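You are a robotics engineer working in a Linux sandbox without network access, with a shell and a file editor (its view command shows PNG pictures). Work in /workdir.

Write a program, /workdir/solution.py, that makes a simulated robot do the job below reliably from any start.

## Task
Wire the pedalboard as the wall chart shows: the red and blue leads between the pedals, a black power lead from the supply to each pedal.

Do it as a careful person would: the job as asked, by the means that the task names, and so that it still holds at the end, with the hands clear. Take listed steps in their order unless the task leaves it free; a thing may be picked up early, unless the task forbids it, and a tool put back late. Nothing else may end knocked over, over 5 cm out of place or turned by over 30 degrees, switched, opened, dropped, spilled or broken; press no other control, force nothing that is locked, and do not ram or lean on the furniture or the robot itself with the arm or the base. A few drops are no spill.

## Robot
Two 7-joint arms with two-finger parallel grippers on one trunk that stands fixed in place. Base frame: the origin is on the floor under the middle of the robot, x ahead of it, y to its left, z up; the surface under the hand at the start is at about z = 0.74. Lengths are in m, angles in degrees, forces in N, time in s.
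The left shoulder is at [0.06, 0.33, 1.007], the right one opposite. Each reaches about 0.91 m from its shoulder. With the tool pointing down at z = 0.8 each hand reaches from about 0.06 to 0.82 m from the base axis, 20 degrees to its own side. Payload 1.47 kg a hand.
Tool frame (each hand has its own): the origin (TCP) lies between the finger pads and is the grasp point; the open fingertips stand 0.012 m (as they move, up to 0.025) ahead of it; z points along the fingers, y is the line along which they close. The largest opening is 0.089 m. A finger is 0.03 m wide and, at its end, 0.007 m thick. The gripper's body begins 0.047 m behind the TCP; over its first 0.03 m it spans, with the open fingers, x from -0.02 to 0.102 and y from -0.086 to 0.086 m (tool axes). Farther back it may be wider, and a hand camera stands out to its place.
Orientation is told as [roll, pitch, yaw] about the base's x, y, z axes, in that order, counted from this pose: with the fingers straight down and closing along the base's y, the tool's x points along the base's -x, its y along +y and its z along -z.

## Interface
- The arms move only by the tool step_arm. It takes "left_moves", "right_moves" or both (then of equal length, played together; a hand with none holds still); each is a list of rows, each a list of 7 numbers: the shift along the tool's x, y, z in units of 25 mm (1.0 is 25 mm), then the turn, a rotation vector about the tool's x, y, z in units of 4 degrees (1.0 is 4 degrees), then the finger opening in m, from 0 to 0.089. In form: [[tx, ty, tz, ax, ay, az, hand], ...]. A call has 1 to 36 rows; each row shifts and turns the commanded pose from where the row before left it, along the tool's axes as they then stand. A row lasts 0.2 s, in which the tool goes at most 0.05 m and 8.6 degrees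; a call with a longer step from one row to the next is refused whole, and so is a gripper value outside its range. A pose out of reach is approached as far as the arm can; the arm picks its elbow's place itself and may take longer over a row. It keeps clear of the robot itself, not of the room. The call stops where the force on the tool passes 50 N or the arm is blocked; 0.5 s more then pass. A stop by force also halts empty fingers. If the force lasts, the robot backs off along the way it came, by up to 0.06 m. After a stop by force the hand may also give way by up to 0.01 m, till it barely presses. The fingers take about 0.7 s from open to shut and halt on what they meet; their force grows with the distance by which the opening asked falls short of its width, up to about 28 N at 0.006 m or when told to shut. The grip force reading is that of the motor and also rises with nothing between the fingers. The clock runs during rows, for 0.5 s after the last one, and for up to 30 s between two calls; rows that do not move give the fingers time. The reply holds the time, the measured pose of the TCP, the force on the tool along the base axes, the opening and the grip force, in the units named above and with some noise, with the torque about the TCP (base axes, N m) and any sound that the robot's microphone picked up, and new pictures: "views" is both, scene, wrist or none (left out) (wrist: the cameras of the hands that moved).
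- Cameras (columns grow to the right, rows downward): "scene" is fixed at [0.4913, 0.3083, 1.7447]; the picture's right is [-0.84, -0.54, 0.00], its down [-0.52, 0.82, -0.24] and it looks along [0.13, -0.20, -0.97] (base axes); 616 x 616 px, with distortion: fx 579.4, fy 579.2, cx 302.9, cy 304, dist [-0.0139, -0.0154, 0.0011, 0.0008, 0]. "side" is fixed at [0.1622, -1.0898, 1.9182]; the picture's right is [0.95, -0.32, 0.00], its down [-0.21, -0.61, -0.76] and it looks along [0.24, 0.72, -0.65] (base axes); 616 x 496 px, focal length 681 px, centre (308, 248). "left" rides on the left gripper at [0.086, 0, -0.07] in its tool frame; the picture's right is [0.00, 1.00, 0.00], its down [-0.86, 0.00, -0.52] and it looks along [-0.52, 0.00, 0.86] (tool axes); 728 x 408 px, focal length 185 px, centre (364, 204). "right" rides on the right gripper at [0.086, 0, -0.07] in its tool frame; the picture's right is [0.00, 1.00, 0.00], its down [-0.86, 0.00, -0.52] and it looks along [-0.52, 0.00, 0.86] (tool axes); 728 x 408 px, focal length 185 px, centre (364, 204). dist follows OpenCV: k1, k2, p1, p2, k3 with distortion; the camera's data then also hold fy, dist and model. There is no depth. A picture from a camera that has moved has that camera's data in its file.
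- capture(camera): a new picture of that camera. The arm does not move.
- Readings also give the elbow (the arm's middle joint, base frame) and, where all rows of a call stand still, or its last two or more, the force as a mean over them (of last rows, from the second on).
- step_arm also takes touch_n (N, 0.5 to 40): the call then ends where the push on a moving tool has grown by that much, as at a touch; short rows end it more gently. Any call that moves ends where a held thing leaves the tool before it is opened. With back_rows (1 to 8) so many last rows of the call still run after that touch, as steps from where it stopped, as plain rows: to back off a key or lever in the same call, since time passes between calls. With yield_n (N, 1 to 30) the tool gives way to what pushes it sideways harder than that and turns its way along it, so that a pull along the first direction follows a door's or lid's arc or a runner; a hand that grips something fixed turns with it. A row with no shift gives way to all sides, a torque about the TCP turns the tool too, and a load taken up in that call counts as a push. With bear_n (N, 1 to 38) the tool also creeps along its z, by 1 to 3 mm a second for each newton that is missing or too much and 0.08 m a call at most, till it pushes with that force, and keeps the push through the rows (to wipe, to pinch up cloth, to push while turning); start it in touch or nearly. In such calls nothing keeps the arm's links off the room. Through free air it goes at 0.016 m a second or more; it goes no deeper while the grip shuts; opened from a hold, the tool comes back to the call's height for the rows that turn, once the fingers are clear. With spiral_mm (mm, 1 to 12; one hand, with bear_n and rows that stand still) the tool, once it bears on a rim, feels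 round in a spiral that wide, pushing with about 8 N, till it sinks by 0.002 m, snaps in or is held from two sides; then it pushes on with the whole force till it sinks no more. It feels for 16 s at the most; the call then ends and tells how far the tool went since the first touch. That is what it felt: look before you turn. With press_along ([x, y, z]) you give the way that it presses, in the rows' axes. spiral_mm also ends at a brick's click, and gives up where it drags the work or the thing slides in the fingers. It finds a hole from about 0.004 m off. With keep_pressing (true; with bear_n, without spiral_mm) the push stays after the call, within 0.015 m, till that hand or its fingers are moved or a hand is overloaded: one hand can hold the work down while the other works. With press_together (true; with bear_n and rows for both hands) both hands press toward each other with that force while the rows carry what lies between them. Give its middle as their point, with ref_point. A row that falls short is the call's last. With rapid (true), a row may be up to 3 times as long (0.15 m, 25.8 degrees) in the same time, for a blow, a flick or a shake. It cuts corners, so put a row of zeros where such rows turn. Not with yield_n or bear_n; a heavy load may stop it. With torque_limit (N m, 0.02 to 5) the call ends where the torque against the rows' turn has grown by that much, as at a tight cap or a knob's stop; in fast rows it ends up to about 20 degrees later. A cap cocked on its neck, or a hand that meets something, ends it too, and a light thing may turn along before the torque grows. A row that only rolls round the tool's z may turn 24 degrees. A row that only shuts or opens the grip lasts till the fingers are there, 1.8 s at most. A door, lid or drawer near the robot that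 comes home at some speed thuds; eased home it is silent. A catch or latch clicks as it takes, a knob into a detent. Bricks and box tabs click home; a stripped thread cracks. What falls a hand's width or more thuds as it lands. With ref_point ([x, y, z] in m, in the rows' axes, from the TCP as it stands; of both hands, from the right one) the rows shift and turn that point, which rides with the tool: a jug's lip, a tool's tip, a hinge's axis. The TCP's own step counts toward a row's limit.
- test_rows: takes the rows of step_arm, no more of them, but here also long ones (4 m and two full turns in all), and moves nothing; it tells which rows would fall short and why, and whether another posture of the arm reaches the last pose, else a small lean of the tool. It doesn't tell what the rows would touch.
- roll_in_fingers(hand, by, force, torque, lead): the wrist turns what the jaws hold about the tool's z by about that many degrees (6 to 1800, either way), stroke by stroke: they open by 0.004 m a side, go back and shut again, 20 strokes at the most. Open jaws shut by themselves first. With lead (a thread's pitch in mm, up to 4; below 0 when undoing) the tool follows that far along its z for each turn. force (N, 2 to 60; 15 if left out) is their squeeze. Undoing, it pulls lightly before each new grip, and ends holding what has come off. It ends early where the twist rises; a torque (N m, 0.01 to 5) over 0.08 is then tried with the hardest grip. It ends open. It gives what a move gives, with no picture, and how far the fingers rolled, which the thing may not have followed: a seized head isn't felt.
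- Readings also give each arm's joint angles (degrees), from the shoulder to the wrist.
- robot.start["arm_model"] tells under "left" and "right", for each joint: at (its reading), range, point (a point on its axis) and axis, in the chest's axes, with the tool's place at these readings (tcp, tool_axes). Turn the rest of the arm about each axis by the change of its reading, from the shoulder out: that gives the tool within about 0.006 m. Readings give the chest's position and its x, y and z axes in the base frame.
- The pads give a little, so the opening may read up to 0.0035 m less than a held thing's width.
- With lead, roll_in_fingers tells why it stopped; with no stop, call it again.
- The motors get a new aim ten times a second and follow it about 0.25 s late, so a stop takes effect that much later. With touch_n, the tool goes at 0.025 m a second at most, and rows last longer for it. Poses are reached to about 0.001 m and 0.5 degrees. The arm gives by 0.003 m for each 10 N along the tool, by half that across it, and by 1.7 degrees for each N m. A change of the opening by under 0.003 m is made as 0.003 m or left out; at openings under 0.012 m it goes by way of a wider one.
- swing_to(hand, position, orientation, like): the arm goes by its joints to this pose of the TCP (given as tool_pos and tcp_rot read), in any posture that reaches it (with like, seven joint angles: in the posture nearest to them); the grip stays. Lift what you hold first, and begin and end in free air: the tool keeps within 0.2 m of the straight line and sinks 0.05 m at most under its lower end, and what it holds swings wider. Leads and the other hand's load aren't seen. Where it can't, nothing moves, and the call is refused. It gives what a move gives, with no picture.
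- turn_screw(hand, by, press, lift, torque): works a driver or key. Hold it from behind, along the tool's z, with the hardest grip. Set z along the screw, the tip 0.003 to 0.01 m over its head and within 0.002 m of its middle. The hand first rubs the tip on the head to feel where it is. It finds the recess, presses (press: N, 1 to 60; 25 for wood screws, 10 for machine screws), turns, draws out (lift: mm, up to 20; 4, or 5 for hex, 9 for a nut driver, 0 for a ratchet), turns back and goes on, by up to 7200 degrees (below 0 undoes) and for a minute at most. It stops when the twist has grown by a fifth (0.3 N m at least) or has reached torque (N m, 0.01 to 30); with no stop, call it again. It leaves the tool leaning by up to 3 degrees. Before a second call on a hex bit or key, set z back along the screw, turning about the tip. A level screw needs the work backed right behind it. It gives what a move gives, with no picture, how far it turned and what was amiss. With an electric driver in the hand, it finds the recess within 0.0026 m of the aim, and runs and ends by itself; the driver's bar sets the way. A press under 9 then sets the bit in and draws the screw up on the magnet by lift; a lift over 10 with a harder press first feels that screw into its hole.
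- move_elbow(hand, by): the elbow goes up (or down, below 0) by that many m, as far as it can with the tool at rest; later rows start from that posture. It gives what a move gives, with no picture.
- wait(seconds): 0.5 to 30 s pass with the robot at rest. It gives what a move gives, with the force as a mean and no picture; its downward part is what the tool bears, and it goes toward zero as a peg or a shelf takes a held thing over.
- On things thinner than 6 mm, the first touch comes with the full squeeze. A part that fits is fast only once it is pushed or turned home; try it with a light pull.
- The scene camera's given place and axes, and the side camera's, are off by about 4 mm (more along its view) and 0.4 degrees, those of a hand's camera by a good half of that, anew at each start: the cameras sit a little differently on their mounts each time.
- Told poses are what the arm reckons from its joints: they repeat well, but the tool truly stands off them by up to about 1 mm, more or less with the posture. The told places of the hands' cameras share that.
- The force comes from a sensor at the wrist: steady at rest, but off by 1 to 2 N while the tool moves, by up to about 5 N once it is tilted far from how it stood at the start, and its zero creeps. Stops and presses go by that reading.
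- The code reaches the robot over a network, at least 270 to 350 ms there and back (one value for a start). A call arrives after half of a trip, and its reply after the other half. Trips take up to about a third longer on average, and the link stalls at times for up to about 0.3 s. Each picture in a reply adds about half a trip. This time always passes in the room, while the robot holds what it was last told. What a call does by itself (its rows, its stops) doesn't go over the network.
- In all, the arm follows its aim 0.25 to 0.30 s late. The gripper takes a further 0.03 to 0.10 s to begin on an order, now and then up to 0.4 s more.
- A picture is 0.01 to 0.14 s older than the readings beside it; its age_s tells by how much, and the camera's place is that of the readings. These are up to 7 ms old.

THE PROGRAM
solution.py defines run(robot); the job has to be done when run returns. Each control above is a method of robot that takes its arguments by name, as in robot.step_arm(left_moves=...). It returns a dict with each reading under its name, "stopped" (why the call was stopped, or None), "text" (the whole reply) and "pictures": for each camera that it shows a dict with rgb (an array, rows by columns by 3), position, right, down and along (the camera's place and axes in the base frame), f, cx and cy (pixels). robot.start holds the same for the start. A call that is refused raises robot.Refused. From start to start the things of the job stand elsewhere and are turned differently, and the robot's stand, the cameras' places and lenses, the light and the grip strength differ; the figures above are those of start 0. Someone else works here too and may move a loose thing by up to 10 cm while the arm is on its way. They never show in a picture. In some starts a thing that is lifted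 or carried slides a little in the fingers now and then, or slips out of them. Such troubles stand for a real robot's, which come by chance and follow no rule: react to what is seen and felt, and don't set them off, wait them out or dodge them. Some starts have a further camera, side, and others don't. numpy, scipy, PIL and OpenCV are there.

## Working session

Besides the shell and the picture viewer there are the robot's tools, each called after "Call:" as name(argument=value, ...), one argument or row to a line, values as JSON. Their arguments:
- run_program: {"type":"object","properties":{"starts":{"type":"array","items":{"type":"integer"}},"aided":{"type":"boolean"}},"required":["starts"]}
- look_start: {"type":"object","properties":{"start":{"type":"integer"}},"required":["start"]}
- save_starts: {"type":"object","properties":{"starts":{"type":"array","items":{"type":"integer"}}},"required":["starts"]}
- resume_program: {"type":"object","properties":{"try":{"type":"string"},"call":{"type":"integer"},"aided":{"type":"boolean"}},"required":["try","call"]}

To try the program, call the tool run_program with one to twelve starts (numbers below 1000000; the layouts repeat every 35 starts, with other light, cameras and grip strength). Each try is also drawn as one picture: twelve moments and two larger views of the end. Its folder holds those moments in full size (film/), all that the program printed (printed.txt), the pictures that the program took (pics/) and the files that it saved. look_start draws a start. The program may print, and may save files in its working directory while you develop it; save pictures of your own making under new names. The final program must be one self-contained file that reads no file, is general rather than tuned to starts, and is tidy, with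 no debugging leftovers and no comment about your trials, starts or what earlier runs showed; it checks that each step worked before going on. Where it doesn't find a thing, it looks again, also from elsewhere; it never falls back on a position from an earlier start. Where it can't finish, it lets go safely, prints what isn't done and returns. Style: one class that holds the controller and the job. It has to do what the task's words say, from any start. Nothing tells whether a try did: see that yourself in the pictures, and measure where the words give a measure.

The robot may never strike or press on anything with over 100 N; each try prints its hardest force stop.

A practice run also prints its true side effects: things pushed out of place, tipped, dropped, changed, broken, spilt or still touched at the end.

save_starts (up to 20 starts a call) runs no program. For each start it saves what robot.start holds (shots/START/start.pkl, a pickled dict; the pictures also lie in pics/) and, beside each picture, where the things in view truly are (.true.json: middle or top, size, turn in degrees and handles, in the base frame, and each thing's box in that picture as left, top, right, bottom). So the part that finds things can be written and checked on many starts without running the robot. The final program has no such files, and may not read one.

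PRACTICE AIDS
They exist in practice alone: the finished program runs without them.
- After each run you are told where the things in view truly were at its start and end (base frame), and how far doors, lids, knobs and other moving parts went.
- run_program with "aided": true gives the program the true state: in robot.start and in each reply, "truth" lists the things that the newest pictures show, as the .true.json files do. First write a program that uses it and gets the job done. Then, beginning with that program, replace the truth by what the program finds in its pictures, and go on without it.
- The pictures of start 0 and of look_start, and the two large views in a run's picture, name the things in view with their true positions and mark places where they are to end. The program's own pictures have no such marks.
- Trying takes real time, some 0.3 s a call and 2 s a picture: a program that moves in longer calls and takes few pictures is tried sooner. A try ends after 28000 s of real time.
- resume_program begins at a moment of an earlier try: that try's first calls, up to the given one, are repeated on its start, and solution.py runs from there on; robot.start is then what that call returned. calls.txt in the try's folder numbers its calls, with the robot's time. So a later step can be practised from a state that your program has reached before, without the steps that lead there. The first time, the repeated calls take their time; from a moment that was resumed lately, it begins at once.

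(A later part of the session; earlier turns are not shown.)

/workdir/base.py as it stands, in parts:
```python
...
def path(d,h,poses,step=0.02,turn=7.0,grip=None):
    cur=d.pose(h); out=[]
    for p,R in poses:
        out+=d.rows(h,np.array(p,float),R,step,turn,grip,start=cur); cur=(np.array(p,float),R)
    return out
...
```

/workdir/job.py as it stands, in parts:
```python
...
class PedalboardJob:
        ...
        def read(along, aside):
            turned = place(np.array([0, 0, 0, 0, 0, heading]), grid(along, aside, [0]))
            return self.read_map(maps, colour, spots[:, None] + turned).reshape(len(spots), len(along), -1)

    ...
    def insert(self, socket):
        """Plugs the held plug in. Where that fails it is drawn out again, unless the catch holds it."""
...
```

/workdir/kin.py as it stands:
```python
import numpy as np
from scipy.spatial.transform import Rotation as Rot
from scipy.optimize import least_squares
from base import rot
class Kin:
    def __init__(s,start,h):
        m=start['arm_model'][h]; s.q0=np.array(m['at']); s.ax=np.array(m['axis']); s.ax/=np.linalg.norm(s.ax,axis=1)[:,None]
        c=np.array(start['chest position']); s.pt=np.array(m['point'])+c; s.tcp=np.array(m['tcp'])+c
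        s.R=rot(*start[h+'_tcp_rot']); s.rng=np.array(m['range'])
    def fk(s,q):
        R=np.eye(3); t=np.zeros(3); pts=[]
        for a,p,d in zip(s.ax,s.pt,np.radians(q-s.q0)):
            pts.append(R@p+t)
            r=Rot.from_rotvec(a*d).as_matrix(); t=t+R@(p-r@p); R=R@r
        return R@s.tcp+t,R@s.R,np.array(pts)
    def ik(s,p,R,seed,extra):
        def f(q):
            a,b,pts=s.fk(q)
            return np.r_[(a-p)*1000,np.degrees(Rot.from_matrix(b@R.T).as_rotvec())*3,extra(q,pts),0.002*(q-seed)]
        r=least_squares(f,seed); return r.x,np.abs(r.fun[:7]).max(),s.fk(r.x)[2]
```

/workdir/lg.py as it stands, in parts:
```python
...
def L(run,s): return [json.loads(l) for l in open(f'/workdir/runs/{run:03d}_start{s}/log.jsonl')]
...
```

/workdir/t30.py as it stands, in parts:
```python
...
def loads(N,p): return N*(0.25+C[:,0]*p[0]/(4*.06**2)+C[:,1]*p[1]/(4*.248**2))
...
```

```bash
cd /workdir && python - <<'E'
from lg import *
for s in (701,719,722):
    G=L(46,s); N=open(f'runs/046_start{s}/notes.txt').read().splitlines()
    for e in G:
        if e['stopped'] and 'limit' in e['stopped']:
            print('==',s,e['n'],e['stopped'][:80],[l for l in N if ' socket ' in l and int(l.split()[0])<=e['n']][-1:])
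            for f in G[max(e['n']-5,0):e['n']+4]:
                print(' ',f['n'],'%.1f'%f['time_s'],f['call'],[ (k[0],len(v)) for k,v in f['args'].items() if 'moves' in k] or f['args'].get('hand'),'L',np.round(np.array(f['left_tool_pos'])*1e3).astype(int).tolist(),np.round(f['left_tcp_rot']).astype(int).tolist(),np.round(f['left_wrist_force']).astype(int).tolist(),'R',np.round(np.array(f['right_tool_pos'])*1e3).astype(int).tolist(),np.round(f['right_tcp_rot']).astype(int).tolist(),np.round(f['right_wrist_force']).astype(int).tolist(),f.get('heard') or '')
            if s==701:
                for f in G[max(e['n']-2,0):e['n']+3]: print('   J',f['left_joint angles'],f['left_elbow'],f['right_joint angles'],f['left_grip_width'])
E
```

```text
== 701 2 stopped (left hand): the force on the tool passed its limit at 50 N (the reading []
  0 0.0 start None L [430, 318, 1090] [0, 0, 0] [0, 0, 0] R [460, -53, 1003] [0, 0, 0] [0, 0, 0] 
  1 2.6 step_arm [('l', 7), ('r', 7)] L [460, 199, 1020] [0, 0, -45] [0, 0, 0] R [460, -200, 1020] [0, 0, -45] [0, 0, 0] 
  2 5.4 swing_to left L [404, 269, 1183] [37, -32, -136] [0, 0, 1] R [460, -200, 1020] [0, 0, -45] [0, 0, 0] 
  3 8.1 step_arm [('l', 9), ('r', 9)] L [460, 202, 1024] [0, 0, 180] [0, 0, 0] R [460, -200, 1020] [0, 0, -90] [0, 0, 0] 
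  4 11.3 swing_to left L [580, 310, 980] [0, 0, 180] [0, 0, -1] R [460, -200, 1020] [0, 0, -90] [0, 0, 0] 
  5 13.8 swing_to right L [580, 310, 980] [0, 0, 180] [0, 0, 0] R [580, -380, 980] [0, 0, -180] [0, 0, 0] 
   J [-99.7, -68.2, 49.4, 111.9, 50.9, 114.8, 131.0] [0.143, 0.0809, 1.1479] [29.3, 2.0, 5.5, 108.6, -0.2, 69.4, -145.1] 0.0887
   J [-86.1, -70.2, 60.6, 114.0, 58.7, 106.7, 104.9] [0.087, 0.0601, 1.1301] [19.9, -11.1, -1.8, 120.1, -0.4, 71.0, -116.7] 0.0887
   J [-16.2, -26.6, -3.9, 118.3, 44.6, 96.5, 37.6] [-0.022, 0.3101, 1.292] [20.0, -11.1, -1.8, 120.1, -0.4, 71.0, -116.7] 0.0887
   J [-2.4, -11.8, 18.5, 119.4, 3.7, 71.9, 14.2] [0.0501, 0.3129, 1.3039] [16.1, -11.1, 1.8, 120.1, 0.3, 71.0, -72.3] 0.0887
   J [69.3, 42.4, -88.9, 100.8, 42.9, 81.2, -27.3] [0.1791, 0.1629, 1.223] [16.1, -11.1, 1.8, 120.1, 0.3, 71.0, -72.3] 0.0887
== 719 122 stopped in row 1 (right hand): the force on the tool passed its limit at 50 N (t ['104 t=268 socket overdrive IN']
  117 305.1 step_arm [('r', 16)] L [529, 81, 802] [0, 0, 176] [0, 0, -3] R [589, -114, 842] [0, -10, 86] [0, 0, 0] 
  118 307.1 step_arm [('r', 7)] L [529, 81, 802] [0, 0, 176] [-1, 0, -1] R [590, -114, 829] [0, -10, 86] [0, 0, 1] 
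  119 308.2 step_arm [('r', 1)] L [529, 81, 802] [0, 0, 176] [1, 0, -1] R [589, -114, 828] [0, -10, 86] [-3, -2, 17] 
  120 309.3 step_arm [('r', 1)] L [529, 81, 802] [0, 0, 176] [2, 0, -1] R [589, -114, 828] [-1, -10, 86] [-4, -3, 21] 
  121 310.3 step_arm [('l', 1)] L [526, 81, 802] [0, 0, 176] [3, -1, -1] R [589, -114, 828] [-1, -10, 86] [-4, -3, 22] 
  122 311.7 step_arm [('l', 1)] L [542, 80, 802] [0, -1, 176] [-2, 0, 1] R [589, -115, 829] [0, -10, 86] [0, 0, 0] snap
  123 313.0 step_arm [('l', 1)] L [542, 80, 801] [1, 0, 176] [-1, 0, -1] R [590, -114, 829] [-1, -10, 86] [0, 0, 0] 
  124 314.3 step_arm [('l', 1)] L [542, 79, 802] [1, 0, 176] [0, 0, 0] R [590, -114, 829] [-1, -10, 86] [0, 0, 0] 
  125 316.4 step_arm [('l', 6)] L [543, 79, 940] [0, 0, 176] [0, 0, 0] R [590, -114, 829] [-1, -10, 86] [0, 0, 0] 
== 722 85 stopped in row 1 (right hand): the force on the tool passed its limit at 50 N (t ['72 t=163 socket compressor IN']
  80 183.3 step_arm [('r', 7)] L [620, 254, 800] [0, 0, -176] [0, 0, 0] R [703, 7, 829] [-15, -10, 97] [0, 0, 0] 
  81 184.3 step_arm [('r', 1)] L [620, 254, 800] [0, 0, -176] [1, 0, -1] R [702, 7, 829] [-16, -10, 97] [-1, -2, 12] 
  82 185.3 step_arm [('r', 1)] L [620, 254, 800] [0, 0, -176] [2, 0, -1] R [702, 7, 828] [-16, -10, 97] [-3, -4, 18] 
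  83 186.3 step_arm [('r', 1)] L [620, 254, 800] [0, 0, -176] [2, 0, -1] R [702, 7, 828] [-16, -10, 97] [-2, -4, 21] 
  84 187.4 step_arm [('l', 1)] L [619, 254, 800] [0, 1, -176] [8, 0, 0] R [702, 7, 828] [-16, -10, 97] [-3, -4, 22] 
  85 188.7 step_arm [('l', 1)] L [626, 254, 798] [0, 0, -176] [8, 0, 0] R [703, 7, 829] [-16, -9, 97] [1, 0, 2] snap
  86 189.7 step_arm [('l', 1)] L [625, 254, 799] [0, 0, -176] [9, 1, -2] R [703, 7, 829] [-16, -10, 97] [0, -1, 3] 
  87 191.4 step_arm [('l', 1)] L [625, 254, 799] [0, 0, -176] [0, 0, 0] R [703, 7, 829] [-16, -10, 97] [0, 0, 2] 
  88 193.6 step_arm [('l', 7)] L [623, 254, 941] [0, 0, -176] [0, 0, 0] R [703, 7, 829] [-16, -10, 97] [0, 0, 3] 
```

```bash
cd /workdir && python - <<'E'
import glob,json,pickle
seen={}
for d in sorted(glob.glob('runs/0*_start*')):
    try:
        f=open(d+'/log.jsonl'); G=[json.loads(next(f)) for _ in range(4)]
    except Exception: continue
    e=G[0]
    if e.get('time_s',1)>0: continue
    s=int(d.split('start')[1]); key=(s%35,tuple(round(a) for a in e['left_joint angles']),tuple(round(a) for a in e['right_joint angles']))
    seen.setdefault(key,[]).append((d[5:],[ (g['call'][:2],bool(g['stopped'])) for g in G[1:] if g['stopped']]))
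odd=[k for k in seen if k[1][6]>0 or k[2][6]>0 or k[1][0]<-30]
print(len(seen),len(odd))
for k in sorted(odd): print(k,seen[k])
print('stops',[ (k,v) for k,v in seen.items() if any(x[1] for x in v)])
E
python - <<'E'
import sys; sys.path.insert(0,'/workdir')
from lg import *
G=L(46,701); print(G[2]['text'][:1500]); print(G[2]['args'])
E
cat kin.py; ls runs/046_start701/film
```

```text
93 57
(0, (-52, -45, 41, 122, 27, 94, 162), (30, 1, 5, 107, 0, 72, -145)) [('041_start455', [])]
(1, (-100, -68, 49, 112, 51, 115, 131), (29, 2, 6, 109, 0, 69, -145)) [('046_start701', [('sw', True)])]
(1, (71, 64, -119, 104, 56, 109, 134), (36, -10, 4, 113, 1, 77, -141)) [('031_start176', [])]
(2, (-60, -26, 41, 128, 18, 73, 152), (28, 7, 11, 88, -1, 85, -141)) [('031_start177', [])]
(2, (-40, -28, 16, 118, 7, 89, 154), (32, 12, 11, 96, -2, 72, -137)) [('041_start492', [])]
(4, (-79, -20, 59, 107, 17, 84, 156), (36, -10, 4, 110, 1, 79, -140)) [('031_start214', [])]
(4, (-60, -39, 44, 130, 26, 81, 152), (36, -10, 4, 112, 1, 78, -141)) [('023_start179', [])]
(5, (-60, -37, 43, 125, 24, 84, 155), (53, -17, -14, 112, -4, 84, -140)) [('023_start180', [])]
(5, (-56, -31, 48, 122, 23, 81, 163), (36, -7, -7, 116, -1, 71, -150)) [('031_start215', [])]
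(6, (-96, -19, 78, 113, 20, 72, 155), (30, 1, 4, 108, 0, 71, -146)) [('016_start6', [])]
(6, (-73, -27, 51, 107, 21, 91, 155), (38, -8, 3, 112, 0, 76, -139)) [('031_start216', [])]
(7, (-58, -35, 48, 131, 26, 76, 157), (46, -15, -7, 117, -2, 78, -141)) [('046_start707', [])]
(7, (-58, -27, 46, 113, 19, 87, 164), (38, -11, 1, 106, 0, 84, -141)) [('031_start182', [])]
(8, (-59, -52, 38, 125, 29, 99, 151), (8, 4, 22, 98, -2, 78, -150)) [('031_start183', [])]
(8, (-59, -37, 46, 130, 26, 79, 155), (37, -11, 2, 105, 0, 86, -142)) [('042_start568', [])]
(8, (-34, -30, 20, 120, 10, 88, 164), (37, -12, 2, 114, 0, 78, -142)) [('012_start8', [])]
(9, (-52, -46, 35, 122, 24, 98, 158), (53, -9, -23, 117, -4, 72, -149)) [('031_start219', [])]
(9, (-43, -28, 35, 120, 16, 83, 167), (27, 1, 8, 104, 0, 75, -145)) [('023_start184', []), ('025_start184', []), ('026_start184', []), ('027_start184', []), ('028_start184', [])]
(10, (-62, -22, 30, 122, 11, 77, 144), (24, 5, 13, 92, -1, 83, -142)) [('046_start710', [])]
(10, (-52, -38, 34, 127, 20, 86, 156), (28, 9, 13, 93, -2, 78, -139)) [('035_start325', []), ('036_start325', [])]
(10, (-46, -18, 17, 121, 5, 77, 149), (7, 20, 32, 81, -10, 82, -142)) [('029_start185', [])]
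(12, (-69, -39, 48, 114, 28, 94, 154), (37, -12, 1, 108, 0, 84, -142)) [('029_start222', [])]
(12, (-68, -36, 62, 123, 32, 78, 161), (30, -5, 0, 113, 0, 72, -150)) [('030_start257', [])]
(12, (-59, -32, 53, 128, 26, 75, 162), (48, -9, -19, 113, -3, 75, -150)) [('022_start152', [])]
(12, (-57, -33, 47, 126, 24, 79, 160), (29, -1, 4, 109, 0, 72, -147)) [('021_start117', [])]
(13, (-65, -36, 39, 116, 22, 94, 150), (29, 0, 5, 106, 0, 74, -146)) [('012_start13', []), ('013_start13', [])]
(13, (-55, -47, 37, 121, 27, 99, 156), (36, -10, 4, 113, 1, 77, -140)) [('041_start503', [])]
(13, (-48, -31, 33, 118, 16, 89, 161), (25, 4, 11, 104, -1, 72, -143)) [('032_start188', [])]
(13, (-30, -22, 18, 129, 7, 73, 164), (36, -10, 4, 108, 1, 82, -141)) [('041_start468', []), ('042_start468', [])]
(13, (-29, -8, 20, 108, 3, 80, 170), (3, -9, 35, 102, 5, 85, -143)) [('046_start713', [])]
(14, (-57, -25, 48, 124, 19, 74, 163), (27, -1, 5, 111, 0, 70, -147)) [('042_start539', [])]
(14, (-49, -28, 36, 120, 16, 84, 162), (47, -17, -10, 113, -3, 84, -142)) [('032_start224', [])]
(14, (-29, -31, 22, 127, 11, 82, 169), (54, -10, -25, 117, -4, 72, -149)) [('023_start189', []), ('024_start189', []), ('025_start189', []), ('026_start189', [])]
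(16, (-74, -25, 50, 107, 19, 90, 153), (24, 4, 12, 104, -1, 72, -143)) [('042_start541', [])]
(16, (-47, -38, 36, 125, 21, 88, 162), (37, -12, 2, 110, 0, 81, -141)) [('046_start716', [])]
(17, (-56, -31, 49, 124, 24, 78, 164), (36, -9, 4, 106, 1, 84, -140)) [('029_start192', [])]
(19, (-61, -12, 49, 101, 9, 87, 167), (28, 5, 9, 104, -1, 71, -142)) [('029_start194', [])]
(19, (-54, -16, 42, 117, 11, 76, 164), (36, -6, -7, 117, -1, 70, -150)) [('030_start229', [])]
(22, (-90, -22, 71, 110, 22, 78, 155), (35, -10, 4, 109, 1, 82, -141)) [('032_start197', [])]
(23, (-55, -36, 40, 129, 22, 81, 156), (37, -7, -8, 117, -1, 70, -151)) [('032_start198', [])]
(24, (-78, -32, 51, 108, 25, 93, 150), (35, -10, 4, 111, 1, 80, -141)) [('040_start444', [])]
(24, (-56, -31, 48, 125, 23, 78, 163), (7, 18, 28, 83, -8, 81, -145)) [('029_start199', [])]
(24, (-47, -45, 35, 126, 24, 93, 161), (37, -7, -8, 111, -1, 76, -150)) [('040_start479', [])]
(25, (-61, -37, 45, 114, 25, 93, 159), (48, -17, -10, 114, -3, 83, -142)) [('032_start200', [])]
(25, (-60, -23, 46, 125, 17, 72, 159), (37, -9, 3, 104, 0, 85, -140)) [('036_start410', [])]
(26, (-87, -24, 67, 109, 23, 82, 155), (54, -19, -16, 119, -5, 80, -140)) [('021_start131', []), ('022_start131', []), ('025_start131', []), ('027_start131', []), ('028_start131', [])]
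(26, (-62, -17, 47, 108, 13, 84, 162), (28, 2, 7, 92, 0, 86, -145)) [('032_start201', [])]
(27, (-59, -23, 47, 124, 18, 73, 161), (36, -10, 3, 108, 0, 82, -141)) [('034_start202', [])]
(28, (-78, -29, 55, 115, 24, 83, 151), (46, -16, -8, 116, -2, 80, -142)) [('034_start203', [])]
(29, (-55, -49, 36, 124, 26, 98, 154), (38, -8, 4, 104, 0, 84, -139)) [('034_start204', [])]
(30, (-59, -22, 41, 124, 15, 73, 155), (23, 4, 14, 90, -1, 86, -144)) [('034_start205', [])]
(31, (-58, -35, 44, 122, 23, 85, 158), (37, -8, 4, 110, 0, 77, -139)) [('046_start731', [])]
(31, (-52, -31, 44, 131, 22, 74, 161), (46, -15, -7, 115, -2, 79, -141)) [('034_start206', []), ('040_start206', [])]
(32, (-80, -31, 60, 109, 27, 88, 155), (35, -10, 4, 106, 1, 84, -141)) [('034_start207', [])]
(33, (-81, -27, 63, 104, 24, 89, 158), (38, -11, 1, 110, 0, 81, -141)) [('034_start208', [])]
(33, (-80, -32, 57, 110, 26, 89, 152), (28, -2, 4, 109, 0, 74, -148)) [('042_start523', [])]
(34, (-52, -29, 46, 125, 21, 77, 165), (37, -12, 1, 106, 0, 85, -142)) [('034_start209', [])]
stops [((1, (-100, -68, 49, 112, 51, 115, 131), (29, 2, 6, 109, 0, 69, -145)), [('046_start701', [('sw', True)])])]
time_s: 5.4
left_tool_pos: [0.4037, 0.269, 1.1828]
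left_tcp_rot: [36.6, -31.8, -135.6]
left_wrist_force: [0.3, 0.5, 0.6]
left_ft_torque: [0.03, 0.03, -0.01]
left_grip_width: 0.0887
left_grip_force: 0.0
left_joint angles: [-16.2, -26.6, -3.9, 118.3, 44.6, 96.5, 37.6]
left_elbow: [-0.022, 0.3101, 1.292]
right_tool_pos: [0.46, -0.2003, 1.0199]
right_tcp_rot: [0.1, 0.0, -45.0]
right_wrist_force: [0.1, 0.0, 0.1]
right_ft_torque: [-0.01, 0.02, 0.0]
right_grip_width: 0.0887
right_grip_force: 0.1
right_joint angles: [20.0, -11.1, -1.8, 120.1, -0.4, 71.0, -116.7]
right_elbow: [0.0561, -0.3328, 1.305]
the left forearm leant on something, up to 11 N
chest position: [0.0001, -0.0002, 1.0071]
chest axes: [[1.0, -0.0001, -0.0001], [0.0001, 1.0, 0.0002], [0.0001, -0.0002, 1.0]]
stops so far: 1, the hardest at 50 N
stopped (left hand): the force on the tool passed its limit at 50 N (the readings are from after the stop); the commanded pose is now the measured one
{'hand': 'left', 'position': [0.58, 0.31, 0.98], 'orientation': [0.0, 0.0, 180.0], 'like': [69, 45, -91, 100, 46, 83, -29]}
import numpy as np
from scipy.spatial.transform import Rotation as Rot
from scipy.optimize import least_squares
from base import rot
class Kin:
    def __init__(s,start,h):
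        m=start['arm_model'][h]; s.q0=np.array(m['at']); s.ax=np.array(m['axis']); s.ax/=np.linalg.norm(s.ax,axis=1)[:,None]
        c=np.array(start['chest position']); s.pt=np.array(m['point'])+c; s.tcp=np.array(m['tcp'])+c
        s.R=rot(*start[h+'_tcp_rot']); s.rng=np.array(m['range'])
    def fk(s,q):
        R=np.eye(3); t=np.zeros(3); pts=[]
        for a,p,d in zip(s.ax,s.pt,np.radians(q-s.q0)):
            pts.append(R@p+t)
            r=Rot.from_rotvec(a*d).as_matrix(); t=t+R@(p-r@p); R=R@r
        return R@s.tcp+t,R@s.R,np.array(pts)
    def ik(s,p,R,seed,extra):
        def f(q):
            a,b,pts=s.fk(q)
            return np.r_[(a-p)*1000,np.degrees(Rot.from_matrix(b@R.T).as_rotvec())*3,extra(q,pts),0.002*(q-seed)]
        r=least_squares(f,seed); return r.x,np.abs(r.fun[:7]).max(),s.fk(r.x)[2]
00_0s.png
01_30s.png
02_66s.png
03_92s.png
04_119s.png
05_166s.png
06_209s.png
07_295s.png
08_369s.png
09_458s.png
10_639s.png
11_704s.png
```

```bash
cd /workdir && python - <<'E'
import glob,json,re,collections
for d in sorted(glob.glob('runs/03*_start*')+glob.glob('runs/04*_start*')):
    try: G=[json.loads(l) for l in open(d+'/log.jsonl')]
    except Exception: continue
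    H=[(e['n'],e['call'][:2],l) for e in G for l in e.get('text','').splitlines() if re.search('leant|struck|touch|ramm|bump',l) and not l.startswith('stopped')]
    if H: print(d[5:],len(H),H[:4])
E
python - <<'E'
import sys; sys.path.insert(0,'/workdir')
from lg import *
G=L(46,701); K=Kin(G[0],'left'); np.set_printoptions(suppress=True,precision=3,linewidth=160)
for k in (0,1): print(G[k]['text'].splitlines()[-6:])
a=np.array(G[1]['left_joint angles']); b=np.array([69,45,-91,100,46,83,-29.])
for t in np.linspace(0,1,11):
    q=a+t*(b-a); p,R,pts=K.fk(q); print(round(t,1),q.round(),p,'elbow',pts[3],'wrist',pts[5],'z',R[:,2])
E
```

```text
030_start190 8 [(21, 'st', 'the left tool went since the first touch: [0.0076, 0.0006, 0.0012]'), (91, 'st', 'the left tool went since the first touch: [0.0112, 0.0008, -0.0017]'), (176, 'st', 'the right tool went since the first touch: [0.0042, 0.0009, 0.0002]'), (202, 'st', 'the left tool went since the first touch: [0.0028, 0.0, 0.0001]')]
030_start195 8 [(20, 'st', 'the left tool went since the first touch: [0.0101, -0.0006, -0.0008]'), (42, 'st', 'the left tool went since the first touch: [0.0069, -0.0002, 0.0009]'), (153, 'st', 'the right tool went since the first touch: [0.0068, -0.0012, 0.0018]'), (179, 'st', 'the left tool went since the first touch: [0.0047, -0.0007, 0.0002]')]
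030_start196 6 [(146, 'st', 'the right tool went since the first touch: [0.0052, -0.0006, 0.0016]'), (172, 'st', 'the left tool went since the first touch: [0.0023, -0.0001, -0.0005]'), (203, 'st', 'the right tool went since the first touch: [0.0052, -0.0005, 0.0022]'), (229, 'st', 'the left tool went since the first touch: [0.0035, 0.002, 0.0004]')]
030_start227 7 [(20, 'st', 'the left tool went since the first touch: [0.0086, -0.0007, 0.0009]'), (133, 'st', 'the right tool went since the first touch: [0.0027, -0.0003, 0.0]'), (159, 'st', 'the left tool went since the first touch: [0.0026, -0.0001, 0.0001]'), (190, 'st', 'the right tool went since the first touch: [0.0041, -0.0001, 0.0003]')]
030_start229 6 [(130, 'st', 'the right tool went since the first touch: [0.0038, -0.0001, 0.0009]'), (156, 'st', 'the left tool went since the first touch: [0.0031, -0.0006, 0.0006]'), (186, 'st', 'the right tool went since the first touch: [0.0027, -0.0005, -0.0005]'), (212, 'st', 'the left tool went since the first touch: [0.0018, -0.0002, -0.0003]')]
030_start257 6 [(145, 'st', 'the right tool went since the first touch: [0.0073, -0.0006, 0.001]'), (171, 'st', 'the left tool went since the first touch: [0.0027, -0.0001, 0.0002]'), (204, 'st', 'the right tool went since the first touch: [0.0031, 0.0006, 0.0006]'), (231, 'st', 'the left tool went since the first touch: [0.0031, 0.0, 0.0003]')]
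031_start175 9 [(101, 'st', 'the left tool went since the first touch: [0.0078, 0.0001, 0.0003]'), (132, 'st', 'the right tool went since the first touch: [0.0132, -0.0021, 0.0038]'), (168, 'st', 'the right tool went since the first touch: [0.0058, -0.0012, 0.0005]'), (194, 'st', 'the left tool went since the first touch: [0.0055, 0.0007, 0.0006]')]
031_start176 7 [(20, 'st', 'the left tool went since the first touch: [0.0075, -0.0001, 0.0006]'), (135, 'st', 'the right tool went since the first touch: [0.0027, 0.0003, -0.0001]'), (161, 'st', 'the left tool went since the first touch: [0.0025, 0.0002, -0.0002]'), (191, 'st', 'the right tool went since the first touch: [0.0062, -0.0004, 0.0017]')]
031_start177 6 [(133, 'st', 'the right tool went since the first touch: [0.0027, -0.0005, -0.0008]'), (159, 'st', 'the left tool went since the first touch: [0.0044, -0.0002, 0.001]'), (191, 'st', 'the right tool went since the first touch: [0.0035, -0.0018, -0.0018]'), (217, 'st', 'the left tool went since the first touch: [0.0037, -0.0003, 0.0011]')]
031_start182 8 [(20, 'st', 'the left tool went since the first touch: [0.0092, -0.0005, 0.0013]'), (76, 'st', 'the left tool went since the first touch: [0.0101, 0.0001, -0.0004]'), (162, 'st', 'the right tool went since the first touch: [0.012, -0.0012, 0.0036]'), (191, 'st', 'the left tool went since the first touch: [0.0032, 0.0001, 0.0007]')]
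031_start183 7 [(129, 'st', 'the right tool went since the first touch: [0.0029, -0.0005, 0.0009]'), (178, 'st', 'the left tool went since the first touch: [0.0037, -0.0004, 0.001]'), (208, 'st', 'the right tool went since the first touch: [0.0017, -0.0001, -0.0024]'), (234, 'st', 'the left tool went since the first touch: [0.0041, 0.002, -0.0008]')]
031_start214 8 [(20, 'st', 'the left tool went since the first touch: [0.0073, -0.0009, 0.0001]'), (73, 'st', 'the left tool went since the first touch: [0.0079, -0.0012, 0.0008]'), (133, 'st', 'the right tool went since the first touch: [0.004, 0.0003, 0.0011]'), (159, 'st', 'the left tool went since the first touch: [0.0035, 0.0011, -0.0002]')]
031_start215 6 [(131, 'st', 'the right tool went since the first touch: [0.0025, -0.0001, -0.0002]'), (157, 'st', 'the left tool went since the first touch: [0.0065, -0.0006, 0.0017]'), (187, 'st', 'the right tool went since the first touch: [0.0037, -0.0003, 0.0013]'), (213, 'st', 'the left tool went since the first touch: [0.0028, -0.0004, 0.0004]')]
031_start216 6 [(132, 'st', 'the right tool went since the first touch: [0.0074, -0.0001, 0.0017]'), (189, 'st', 'the left tool went since the first touch: [0.0029, -0.0005, -0.0001]'), (222, 'st', 'the right tool went since the first touch: [0.0039, -0.0005, 0.0002]'), (248, 'st', 'the left tool went since the first touch: [0.0033, -0.0003, -0.0002]')]
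031_start219 7 [(101, 'st', 'the left tool went since the first touch: [0.0067, -0.0003, 0.0]'), (135, 'st', 'the right tool went since the first touch: [0.0046, -0.0009, 0.0004]'), (161, 'st', 'the left tool went since the first touch: [0.0035, 0.002, 0.0006]'), (192, 'st', 'the right tool went since the first touch: [0.0086, -0.0043, 0.0007]')]
031_start221 8 [(61, 'st', 'the left tool went since the first touch: [0.0106, -0.0014, -0.0003]'), (129, 'st', 'the left tool went since the first touch: [0.0111, -0.0016, -0.004]'), (162, 'st', 'the right tool went since the first touch: [0.0057, -0.0008, 0.0018]'), (188, 'st', 'the left tool went since the first touch: [0.0042, 0.0001, 0.0013]')]
032_start188 7 [(128, 'st', 'the right tool went since the first touch: [0.0032, -0.0004, 0.0004]'), (154, 'st', 'the left tool went since the first touch: [0.0025, -0.0004, -0.0005]'), (186, 'st', 'the right tool went since the first touch: [0.006, 0.0021, 0.0122]'), (224, 'st', 'the right tool went since the first touch: [0.0039, -0.0006, 0.0008]')]
032_start191 8 [(20, 'st', 'the left tool went since the first touch: [0.0072, -0.0003, 0.0004]'), (48, 'st', 'the left tool went since the first touch: [0.0088, -0.0012, 0.0009]'), (162, 'st', 'the right tool went since the first touch: [0.0064, -0.0014, 0.0016]'), (210, 'st', 'the left tool went since the first touch: [0.0047, 0.0004, 0.0014]')]
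032_start193 8 [(47, 'st', 'the left tool went since the first touch: [0.002, -0.0001, -0.0002]'), (81, 'st', 'the left tool went since the first touch: [0.0079, -0.0001, 0.0003]'), (140, 'st', 'the right tool went since the first touch: [0.0072, -0.0006, 0.0022]'), (166, 'st', 'the left tool went since the first touch: [0.002, 0.0015, 0.0022]')]
032_start197 7 [(62, 'st', 'the left tool went since the first touch: [0.0097, -0.0005, -0.0041]'), (150, 'st', 'the right tool went since the first touch: [0.0026, 0.0003, 0.0003]'), (176, 'st', 'the left tool went since the first touch: [0.0031, 0.0003, -0.0006]'), (207, 'st', 'the right tool went since the first touch: [0.0024, -0.0007, 0.0]')]
032_start198 10 [(21, 'st', 'the left tool went since the first touch: [0.0076, 0.0005, -0.0001]'), (49, 'st', 'the left tool went since the first touch: [0.0076, 0.0001, 0.0004]'), (76, 'st', 'the left tool went since the first touch: [0.0081, 0.0006, 0.0008]'), (103, 'st', 'the left tool went since the first touch: [0.0167, 0.0008, -0.0008]')]
032_start200 6 [(128, 'st', 'the right tool went since the first touch: [0.005, 0.0006, 0.0001]'), (154, 'st', 'the left tool went since the first touch: [0.0036, 0.0021, 0.0002]'), (184, 'st', 'the right tool went since the first touch: [0.0027, 0.0, 0.0002]'), (210, 'st', 'the left tool went since the first touch: [0.0038, 0.0006, 0.0014]')]
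032_start201 7 [(47, 'st', 'the left tool went since the first touch: [0.0113, 0.0009, 0.0001]'), (133, 'st', 'the right tool went since the first touch: [0.0052, 0.0007, 0.0016]'), (159, 'st', 'the left tool went since the first touch: [0.0028, 0.0001, 0.0002]'), (192, 'st', 'the right tool went since the first touch: [0.0051, 0.0001, 0.0008]')]
032_start224 9 [(20, 'st', 'the left tool went since the first touch: [0.0072, 0.0011, -0.0002]'), (78, 'st', 'the left tool went since the first touch: [0.0079, 0.0014, 0.0007]'), (139, 'st', 'the right tool went since the first touch: [0.0056, 0.0004, 0.0015]'), (166, 'st', 'the left tool went since the first touch: [0.0057, 0.0017, 0.0013]')]
033_start224 4 [(148, 'st', 'the right tool went since the first touch: [0.0029, 0.0001, 0.0001]'), (174, 'st', 'the left tool went since the first touch: [0.0038, 0.0038, -0.0003]'), (204, 'st', 'the right tool went since the first touch: [0.0054, 0.0, 0.0014]'), (230, 'st', 'the left tool went since the first touch: [0.0072, 0.0018, -0.0007]')]
034_start202 7 [(47, 'st', 'the left tool went since the first touch: [0.0068, -0.0007, 0.0005]'), (133, 'st', 'the right tool went since the first touch: [0.0038, 0.0002, 0.0005]'), (159, 'st', 'the left tool went since the first touch: [0.0031, 0.0001, -0.0003]'), (190, 'st', 'the right tool went since the first touch: [0.0045, -0.0003, 0.0016]')]
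034_start203 7 [(63, 'st', 'the left tool went since the first touch: [0.0106, 0.0002, -0.0013]'), (148, 'st', 'the right tool went since the first touch: [0.0059, -0.0004, 0.0022]'), (174, 'st', 'the left tool went since the first touch: [0.0037, 0.0011, 0.0002]'), (205, 'st', 'the right tool went since the first touch: [0.0049, -0.0002, 0.0017]')]
034_start204 8 [(20, 'st', 'the left tool went since the first touch: [0.0079, 0.0001, 0.0009]'), (64, 'st', 'the left tool went since the first touch: [0.0105, -0.001, -0.0001]'), (169, 'st', 'the right tool went since the first touch: [0.0061, -0.0011, 0.0016]'), (195, 'st', 'the left tool went since the first touch: [0.0047, -0.0008, -0.0013]')]
034_start205 9 [(20, 'st', 'the left tool went since the first touch: [0.0082, 0.0005, 0.0008]'), (54, 'st', 'the left tool went since the first touch: [0.0176, -0.0016, 0.0009]'), (115, 'st', 'the left tool went since the first touch: [0.0124, -0.001, 0.0004]'), (148, 'st', 'the right tool went since the first touch: [0.004, -0.0002, 0.0004]')]
034_start206 9 [(46, 'st', 'the left tool went since the first touch: [0.0074, 0.0002, 0.0]'), (99, 'st', 'the left tool went since the first touch: [0.0075, 0.0009, 0.0001]'), (130, 'st', 'the right tool went since the first touch: [0.0128, 0.0005, 0.0033]'), (168, 'st', 'the right tool went since the first touch: [0.0038, 0.0003, 0.0016]')]
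034_start207 7 [(85, 'st', 'the left tool went since the first touch: [0.0114, -0.0018, -0.0005]'), (171, 'st', 'the right tool went since the first touch: [0.0029, -0.0005, 0.0002]'), (198, 'st', 'the left tool went since the first touch: [0.0031, -0.0008, 0.0006]'), (253, 'st', 'the right tool went since the first touch: [0.0057, -0.0022, 0.0013]')]
034_start208 7 [(73, 'st', 'the left tool went since the first touch: [0.007, 0.0008, 0.0]'), (137, 'st', 'the right tool went since the first touch: [0.0031, 0.0008, 0.0001]'), (163, 'st', 'the left tool went since the first touch: [0.0027, 0.0, 0.0001]'), (194, 'st', 'the right tool went since the first touch: [0.0062, 0.0013, 0.0009]')]
034_start209 10 [(20, 'st', 'the left tool went since the first touch: [0.008, -0.0006, 0.0008]'), (48, 'st', 'the left tool went since the first touch: [0.0072, -0.0006, 0.0005]'), (69, 'st', 'the left tool went since the first touch: [0.0076, -0.0001, 0.0001]'), (122, 'st', 'the left tool went since the first touch: [0.0165, -0.0014, 0.0005]')]
034_start283 6 [(132, 'st', 'the right tool went since the first touch: [0.0083, -0.0002, 0.0018]'), (159, 'st', 'the left tool went since the first touch: [0.0052, 0.0027, 0.0001]'), (192, 'st', 'the right tool went since the first touch: [0.0044, 0.0008, 0.0]'), (219, 'st', 'the left tool went since the first touch: [0.0036, 0.0014, 0.001]')]
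034_start294 7 [(43, 'st', 'the left tool went since the first touch: [0.0075, 0.0007, 0.0013]'), (162, 'st', 'the right tool went since the first touch: [0.009, -0.0005, 0.0025]'), (191, 'st', 'the left tool went since the first touch: [0.0043, -0.0006, 0.0008]'), (222, 'st', 'the right tool went since the first touch: [0.0044, 0.0003, 0.0017]')]
035_start325 5 [(75, 'st', 'the left tool went since the first touch: [0.0068, -0.0001, 0.0008]'), (151, 'st', 'the right tool went since the first touch: [0.0041, 0.0016, 0.0001]'), (177, 'st', 'the left tool went since the first touch: [0.0028, -0.0002, -0.0005]'), (233, 'st', 'the right tool went since the first touch: [0.003, -0.0006, 0.0]')]
035_start339 7 [(206, 'st', 'the right tool went since the first touch: [0.0061, 0.0005, 0.0017]'), (232, 'st', 'the left tool went since the first touch: [0.0055, 0.0024, -0.0004]'), (263, 'st', 'the right tool went since the first touch: [0.0055, -0.0042, 0.001]'), (299, 'st', 'the right tool went since the first touch: [0.0055, -0.003, -0.0004]')]
035_start353 8 [(86, 'st', 'the left tool went since the first touch: [0.0174, 0.003, -0.0025]'), (141, 'st', 'the left tool went since the first touch: [0.0112, 0.0024, -0.0013]'), (200, 'st', 'the right tool went since the first touch: [0.0069, 0.0012, 0.0009]'), (227, 'st', 'the left tool went since the first touch: [0.0064, 0.0002, 0.0014]')]
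035_start361 6 [(247, 'st', 'the right tool went since the first touch: [0.0027, -0.0007, 0.0001]'), (273, 'st', 'the left tool went since the first touch: [0.0055, 0.0007, 0.0004]'), (303, 'st', 'the right tool went since the first touch: [0.0036, -0.0008, 0.0007]'), (329, 'st', 'the left tool went since the first touch: [0.005, 0.0012, 0.0003]')]
035_start373 9 [(126, 'st', 'the left tool went since the first touch: [0.008, 0.0007, 0.0006]'), (154, 'st', 'the left tool went since the first touch: [0.0051, 0.0012, -0.0003]'), (185, 'st', 'the right tool went since the first touch: [0.0072, 0.0002, 0.002]'), (234, 'st', 'the left tool went since the first touch: [0.0044, 0.0022, 0.0004]')]
035_start382 6 [(162, 'st', 'the right tool went since the first touch: [0.0038, -0.0006, 0.0009]'), (189, 'st', 'the left tool went since the first touch: [0.0055, 0.0002, 0.0006]'), (220, 'st', 'the right tool went since the first touch: [0.0035, -0.0013, 0.0005]'), (350, 'st', 'the left tool went since the first touch: [0.0028, -0.0007, -0.0002]')]
036_start325 8 [(20, 'st', 'the left tool went since the first touch: [0.009, -0.0002, 0.0007]'), (77, 'st', 'the left tool went since the first touch: [0.0076, 0.0001, 0.0002]'), (168, 'st', 'the right tool went since the first touch: [0.0123, -0.0029, 0.0032]'), (194, 'st', 'the left tool went since the first touch: [0.0016, 0.001, -0.0011]')]
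036_start339 7 [(204, 'st', 'the right tool went since the first touch: [0.0129, -0.0018, 0.0033]'), (242, 'st', 'the right tool went since the first touch: [0.0079, -0.0035, 0.0013]'), (280, 'st', 'the right tool went since the first touch: [0.0079, -0.0005, 0.002]'), (318, 'st', 'the right tool went since the first touch: [0.0079, 0.0007, 0.0015]')]
036_start401 6 [(180, 'st', 'the right tool went since the first touch: [0.0031, 0.0001, -0.0003]'), (256, 'st', 'the left tool went since the first touch: [0.0036, -0.0005, -0.0004]'), (287, 'st', 'the right tool went since the first touch: [0.0062, -0.0017, 0.0013]'), (314, 'st', 'the left tool went since the first touch: [0.0036, 0.0007, 0.0009]')]
036_start410 6 [(162, 'st', 'the right tool went since the first touch: [0.0073, -0.0008, 0.0013]'), (188, 'st', 'the left tool went since the first touch: [0.0032, -0.0004, 0.0002]'), (218, 'st', 'the right tool went since the first touch: [0.0026, 0.0, -0.0001]'), (260, 'st', 'the left tool went since the first touch: [0.0044, 0.0, -0.0004]')]
036_start418 8 [(20, 'st', 'the left tool went since the first touch: [0.0091, 0.0015, 0.0007]'), (127, 'st', 'the left tool went since the first touch: [0.0069, 0.0004, 0.0007]'), (224, 'st', 'the right tool went since the first touch: [0.0028, 0.0002, 0.0002]'), (250, 'st', 'the left tool went since the first touch: [0.0043, 0.0027, 0.0007]')]
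036_start427 6 [(165, 'st', 'the right tool went since the first touch: [0.0037, -0.0003, -0.0001]'), (223, 'st', 'the left tool went since the first touch: [0.0056, 0.0006, 0.0018]'), (254, 'st', 'the right tool went since the first touch: [0.008, -0.0003, 0.0015]'), (280, 'st', 'the left tool went since the first touch: [0.0046, 0.0023, 0.0005]')]
040_start175 7 [(103, 'st', 'the left tool went since the first touch: [0.0067, -0.0005, 0.0003]'), (134, 'st', 'the right tool went since the first touch: [0.0052, 0.0018, 0.001]'), (160, 'st', 'the left tool went since the first touch: [0.0055, -0.0001, 0.0014]'), (191, 'st', 'the right tool went since the first touch: [0.003, 0.0001, 0.0003]')]
040_start193 8 [(20, 'st', 'the left tool went since the first touch: [0.0066, -0.0002, 0.0007]'), (97, 'st', 'the left tool went since the first touch: [0.0066, 0.0002, 0.0006]'), (155, 'st', 'the right tool went since the first touch: [0.0049, 0.0005, 0.0007]'), (181, 'st', 'the left tool went since the first touch: [0.0049, -0.0005, 0.0009]')]
040_start206 7 [(47, 'st', 'the left tool went since the first touch: [0.01, 0.0001, -0.002]'), (158, 'st', 'the right tool went since the first touch: [0.01, -0.0012, 0.004]'), (184, 'st', 'the left tool went since the first touch: [0.0033, 0.0002, 0.0006]'), (245, 'st', 'the right tool went since the first touch: [0.004, 0.001, 0.0014]')]
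040_start339 7 [(63, 'st', 'the left tool went since the first touch: [0.0065, 0.0006, 0.0002]'), (152, 'st', 'the right tool went since the first touch: [0.0086, -0.0008, 0.0021]'), (178, 'st', 'the left tool went since the first touch: [0.0033, 0.0002, 0.0]'), (209, 'st', 'the right tool went since the first touch: [0.007, -0.0018, 0.0017]')]
040_start444 9 [(20, 'st', 'the left tool went since the first touch: [0.0079, 0.001, 0.0005]'), (48, 'st', 'the left tool went since the first touch: [0.0088, 0.0017, -0.0026]'), (131, 'st', 'the left tool went since the first touch: [0.0081, 0.0007, 0.0008]'), (166, 'st', 'the right tool went since the first touch: [0.0087, -0.0009, 0.0015]')]
040_start479 7 [(90, 'st', 'the left tool went since the first touch: [0.0072, 0.0001, 0.0007]'), (149, 'st', 'the right tool went since the first touch: [0.0086, 0.0003, 0.002]'), (176, 'st', 'the left tool went since the first touch: [0.0027, -0.0002, 0.0002]'), (207, 'st', 'the right tool went since the first touch: [0.0048, -0.0003, 0.003]')]
041_start339 7 [(65, 'st', 'the left tool went since the first touch: [0.006, 0.0003, 0.0]'), (188, 'st', 'the right tool went since the first touch: [0.0027, 0.0002, 0.0]'), (214, 'st', 'the left tool went since the first touch: [0.0035, -0.0003, -0.0005]'), (245, 'st', 'the right tool went since the first touch: [0.0093, -0.0016, 0.0005]')]
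041_start455 7 [(134, 'st', 'the left tool went since the first touch: [0.0068, 0.0005, 0.0]'), (182, 'st', 'the right tool went since the first touch: [0.0023, -0.0002, 0.0003]'), (208, 'st', 'the left tool went since the first touch: [0.0059, 0.0001, 0.0013]'), (238, 'st', 'the right tool went since the first touch: [0.0037, 0.0004, 0.0004]')]
041_start468 3 [(55, 'st', 'the left tool went since the first touch: [0.0063, 0.0006, -0.0007]'), (84, 'st', 'the left tool went since the first touch: [0.0085, -0.0002, -0.0007]'), (187, 'st', 'the right tool went since the first touch: [0.0046, 0.0019, 0.0011]')]
041_start476 8 [(132, 'st', 'the left tool went since the first touch: [0.0078, -0.0001, 0.0006]'), (193, 'st', 'the left tool went since the first touch: [0.0119, -0.0005, -0.002]'), (228, 'st', 'the right tool went since the first touch: [0.0072, 0.0004, 0.0018]'), (255, 'st', 'the left tool went since the first touch: [0.0061, 0.0023, 0.0037]')]
041_start492 6 [(214, 'st', 'the right tool went since the first touch: [0.0033, -0.0005, 0.0004]'), (240, 'st', 'the left tool went since the first touch: [0.0033, -0.0003, 0.0]'), (272, 'st', 'the right tool went since the first touch: [0.003, 0.0, 0.0002]'), (298, 'st', 'the left tool went since the first touch: [0.003, -0.0003, -0.0001]')]
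041_start503 7 [(116, 'st', 'the left tool went since the first touch: [0.0078, -0.0001, 0.0001]'), (149, 'st', 'the right tool went since the first touch: [0.0074, -0.0008, 0.001]'), (191, 'st', 'the left tool went since the first touch: [0.0031, -0.0002, 0.0007]'), (221, 'st', 'the right tool went since the first touch: [0.006, -0.0006, 0.0004]')]
042_start468 10 [(54, 'st', 'the left tool went since the first touch: [0.0129, 0.0003, -0.0007]'), (83, 'st', 'the left tool went since the first touch: [0.0093, -0.0002, -0.0004]'), (134, 'st', 'the left tool went since the first touch: [0.0077, -0.0001, -0.0002]'), (161, 'st', 'the left tool went since the first touch: [0.0149, 0.0003, -0.0007]')]
042_start523 8 [(108, 'st', 'the left tool went since the first touch: [0.0064, 0.0008, 0.0005]'), (135, 'st', 'the left tool went since the first touch: [0.0182, 0.0015, -0.0017]'), (169, 'st', 'the right tool went since the first touch: [0.0033, 0.0002, 0.0001]'), (211, 'st', 'the left tool went since the first touch: [0.0021, 0.0002, -0.0008]')]
042_start539 7 [(120, 'st', 'the left tool went since the first touch: [0.0061, -0.0003, -0.0002]'), (153, 'st', 'the right tool went since the first touch: [0.0061, 0.0, 0.0013]'), (179, 'st', 'the left tool went since the first touch: [0.0054, 0.0025, 0.0004]'), (210, 'st', 'the right tool went since the first touch: [0.0033, -0.0002, 0.0013]')]
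042_start541 9 [(36, 'st', 'the left tool went since the first touch: [0.0104, -0.0002, 0.0012]'), (125, 'st', 'the left tool went since the first touch: [0.0083, 0.0005, 0.0003]'), (170, 'st', 'the left tool went since the first touch: [0.0064, -0.0002, 0.0002]'), (204, 'st', 'the right tool went since the first touch: [0.0027, 0.0, 0.0]')]
042_start556 6 [(64, 'st', 'the left tool went since the first touch: [0.0083, 0.0013, 0.0006]'), (98, 'st', 'the left tool went since the first touch: [0.0082, 0.002, 0.0002]'), (125, 'st', 'the left tool went since the first touch: [0.0088, 0.0013, 0.0008]'), (218, 'st', 'the right tool went since the first touch: [0.0033, -0.0007, 0.0002]')]
042_start568 7 [(106, 'st', 'the left tool went since the first touch: [0.0068, 0.0001, 0.0005]'), (179, 'st', 'the right tool went since the first touch: [0.005, 0.0007, 0.0002]'), (270, 'st', 'the left tool went since the first touch: [0.0037, -0.0004, 0.0013]'), (300, 'st', 'the right tool went since the first touch: [0.002, 0.0024, -0.0013]')]
045_start721 6 [(133, 'st', 'the right tool went since the first touch: [0.0059, 0.0006, 0.0002]'), (258, 'st', 'the left tool went since the first touch: [0.0024, 0.0008, -0.0001]'), (289, 'st', 'the right tool went since the first touch: [0.0035, 0.0002, 0.0]'), (315, 'st', 'the left tool went since the first touch: [0.0033, 0.002, -0.0003]')]
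046_start701 8 [(2, 'sw', 'the left forearm leant on something, up to 11 N'), (3, 'st', 'the left forearm leant on something, up to 9 N'), (132, 'st', 'the right tool went since the first touch: [0.0027, -0.0001, -0.0003]'), (158, 'st', 'the left tool went since the first touch: [0.0045, 0.0013, 0.0013]')]
046_start704 7 [(46, 'st', 'the left tool went since the first touch: [0.0077, 0.0003, 0.0005]'), (131, 'st', 'the right tool went since the first touch: [0.0107, -0.0024, 0.0019]'), (157, 'st', 'the left tool went since the first touch: [0.0019, -0.001, -0.002]'), (187, 'st', 'the right tool went since the first touch: [0.0045, -0.0003, 0.001]')]
046_start707 6 [(135, 'st', 'the right tool went since the first touch: [0.006, -0.0004, 0.0011]'), (161, 'st', 'the left tool went since the first touch: [0.0027, -0.0001, 0.0001]'), (194, 'st', 'the right tool went since the first touch: [0.003, 0.0002, 0.0002]'), (220, 'st', 'the left tool went since the first touch: [0.0025, -0.0001, 0.0004]')]
046_start710 7 [(46, 'st', 'the left tool went since the first touch: [0.007, -0.0004, 0.0002]'), (135, 'st', 'the right tool went since the first touch: [0.0035, -0.0002, 0.0007]'), (161, 'st', 'the left tool went since the first touch: [0.0065, 0.0018, 0.001]'), (195, 'st', 'the right tool went since the first touch: [0.003, 0.0001, -0.0002]')]
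046_start713 7 [(98, 'st', 'the left tool went since the first touch: [0.0075, -0.0002, 0.0002]'), (131, 'st', 'the right tool went since the first touch: [0.003, -0.0003, 0.0]'), (157, 'st', 'the left tool went since the first touch: [0.0047, -0.0003, 0.0014]'), (187, 'st', 'the right tool went since the first touch: [0.0047, -0.0001, 0.0006]')]
046_start716 7 [(47, 'st', 'the left tool went since the first touch: [0.0154, -0.0008, 0.0]'), (135, 'st', 'the right tool went since the first touch: [0.0048, -0.0007, 0.0013]'), (161, 'st', 'the left tool went since the first touch: [0.0045, 0.0014, 0.0009]'), (192, 'st', 'the right tool went since the first touch: [0.0063, -0.0013, 0.0013]')]
046_start719 7 [(62, 'st', 'the left tool went since the first touch: [0.0073, -0.0006, 0.0004]'), (147, 'st', 'the right tool went since the first touch: [0.004, -0.0012, 0.0007]'), (173, 'st', 'the left tool went since the first touch: [0.0057, 0.001, 0.0024]'), (203, 'st', 'the right tool went since the first touch: [0.0023, -0.0007, -0.0004]')]
046_start721 7 [(37, 'st', 'the left tool went since the first touch: [0.0065, 0.0004, 0.0005]'), (156, 'st', 'the right tool went since the first touch: [0.0033, 0.0, 0.0003]'), (183, 'st', 'the left tool went since the first touch: [0.0033, -0.0002, 0.0004]'), (214, 'st', 'the right tool went since the first touch: [0.0031, 0.0006, -0.0006]')]
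046_start722 7 [(48, 'st', 'the left tool went since the first touch: [0.0081, 0.0011, -0.0006]'), (163, 'st', 'the right tool went since the first touch: [0.0066, 0.0037, 0.001]'), (189, 'st', 'the left tool went since the first touch: [0.0027, 0.0016, 0.0009]'), (220, 'st', 'the right tool went since the first touch: [0.0035, 0.0004, 0.0001]')]
046_start725 7 [(90, 'st', 'the left tool went since the first touch: [0.0075, -0.0006, 0.0004]'), (153, 'st', 'the right tool went since the first touch: [0.0036, -0.0001, 0.0001]'), (179, 'st', 'the left tool went since the first touch: [0.0033, 0.0, 0.0006]'), (210, 'st', 'the right tool went since the first touch: [0.0055, -0.0012, 0.0014]')]
046_start728 7 [(20, 'st', 'the left tool went since the first touch: [0.0086, -0.0003, 0.001]'), (177, 'st', 'the right tool went since the first touch: [0.0065, -0.0016, 0.0016]'), (203, 'st', 'the left tool went since the first touch: [0.003, 0.0, 0.0002]'), (236, 'st', 'the right tool went since the first touch: [0.0097, -0.0011, 0.0021]')]
046_start731 7 [(47, 'st', 'the left tool went since the first touch: [0.0081, 0.0003, 0.0005]'), (133, 'st', 'the right tool went since the first touch: [0.0047, -0.0002, 0.0002]'), (159, 'st', 'the left tool went since the first touch: [0.004, 0.0003, 0.0007]'), (205, 'st', 'the right tool went since the first touch: [0.0021, 0.0002, 0.0]')]
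['right_grip_width: 0.0887', 'right_grip_force: 0.0', 'right_joint angles: [29.3, 2.0, 5.5, 108.6, -0.2, 69.4, -145.1]', 'right_elbow: [0.112, -0.295, 1.298]', 'chest position: [-0.0, -0.0001, 1.0071]', 'chest axes: [[1.0, 0.0, 0.0], [0.0, 1.0, 0.0], [0.0, 0.0, 1.0]]']
['right_joint angles: [19.9, -11.1, -1.8, 120.1, -0.4, 71.0, -116.7]', 'right_elbow: [0.0561, -0.3328, 1.305]', "left joints allow a turn about the tool's z of: [320.0, -80.0]", "right joints allow a turn about the tool's z of: [300.0, -60.0]", 'chest position: [-0.0, -0.0001, 1.0071]', 'chest axes: [[1.0, -0.0001, 0.0], [0.0001, 1.0, 0.0], [0.0, 0.0, 1.0]]']
0.0 [-86. -70.  61. 114.  59. 107. 105.] [0.46  0.199 1.019] elbow [0.087 0.06  1.131] wrist [0.395 0.162 1.267] z [-0.004 -0.001 -1.   ]
0.1 [-71. -59.  45. 113.  57. 104.  92.] [0.432 0.161 1.141] elbow [0.018 0.099 1.191] wrist [0.31  0.185 1.367] z [ 0.209 -0.21  -0.955]
0.2 [-55. -47.  30. 111.  56. 102.  78.] [0.405 0.176 1.23 ] elbow [-0.024  0.164  1.24 ] wrist [0.258 0.262 1.424] z [ 0.305 -0.445 -0.842]
0.3 [-40. -36.  15. 110.  55. 100.  65.] [0.405 0.223 1.272] elbow [-0.031  0.237  1.275] wrist [0.257 0.357 1.436] z [ 0.309 -0.636 -0.707]
0.4 [-24. -24.  -0. 108.  54.  97.  51.] [0.436 0.274 1.262] elbow [-0.006  0.301  1.296] wrist [0.298 0.437 1.407] z [ 0.265 -0.756 -0.598]
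0.5 [ -9. -13. -15. 107.  52.  95.  38.] [0.483 0.307 1.206] elbow [0.044 0.341 1.304] wrist [0.362 0.482 1.352] z [ 0.202 -0.808 -0.554]
0.6 [  7.  -1. -30. 106.  51.  92.  25.] [0.524 0.32  1.123] elbow [0.103 0.351 1.301] wrist [0.425 0.491 1.289] z [ 0.126 -0.798 -0.589]
0.7 [ 22.  10. -46. 104.  50.  90.  11.] [0.548 0.323 1.036] elbow [0.157 0.33  1.289] wrist [0.475 0.47  1.235] z [ 0.04  -0.719 -0.693]
0.8 [ 38.  22. -61. 103.  49.  88.  -2.] [0.56  0.326 0.973] elbow [0.193 0.284 1.269] wrist [0.507 0.427 1.205] z [-0.038 -0.555 -0.831]
0.9 [ 53.  33. -76. 101.  47.  85. -16.] [0.569 0.327 0.953] elbow [0.203 0.222 1.244] wrist [0.522 0.363 1.204] z [-0.064 -0.304 -0.951]
1.0 [ 69.  45. -91. 100.  46.  83. -29.] [0.583 0.31  0.985] elbow [0.183 0.156 1.215] wrist [0.513 0.275 1.231] z [ 0.015 -0.004 -1.   ]
```

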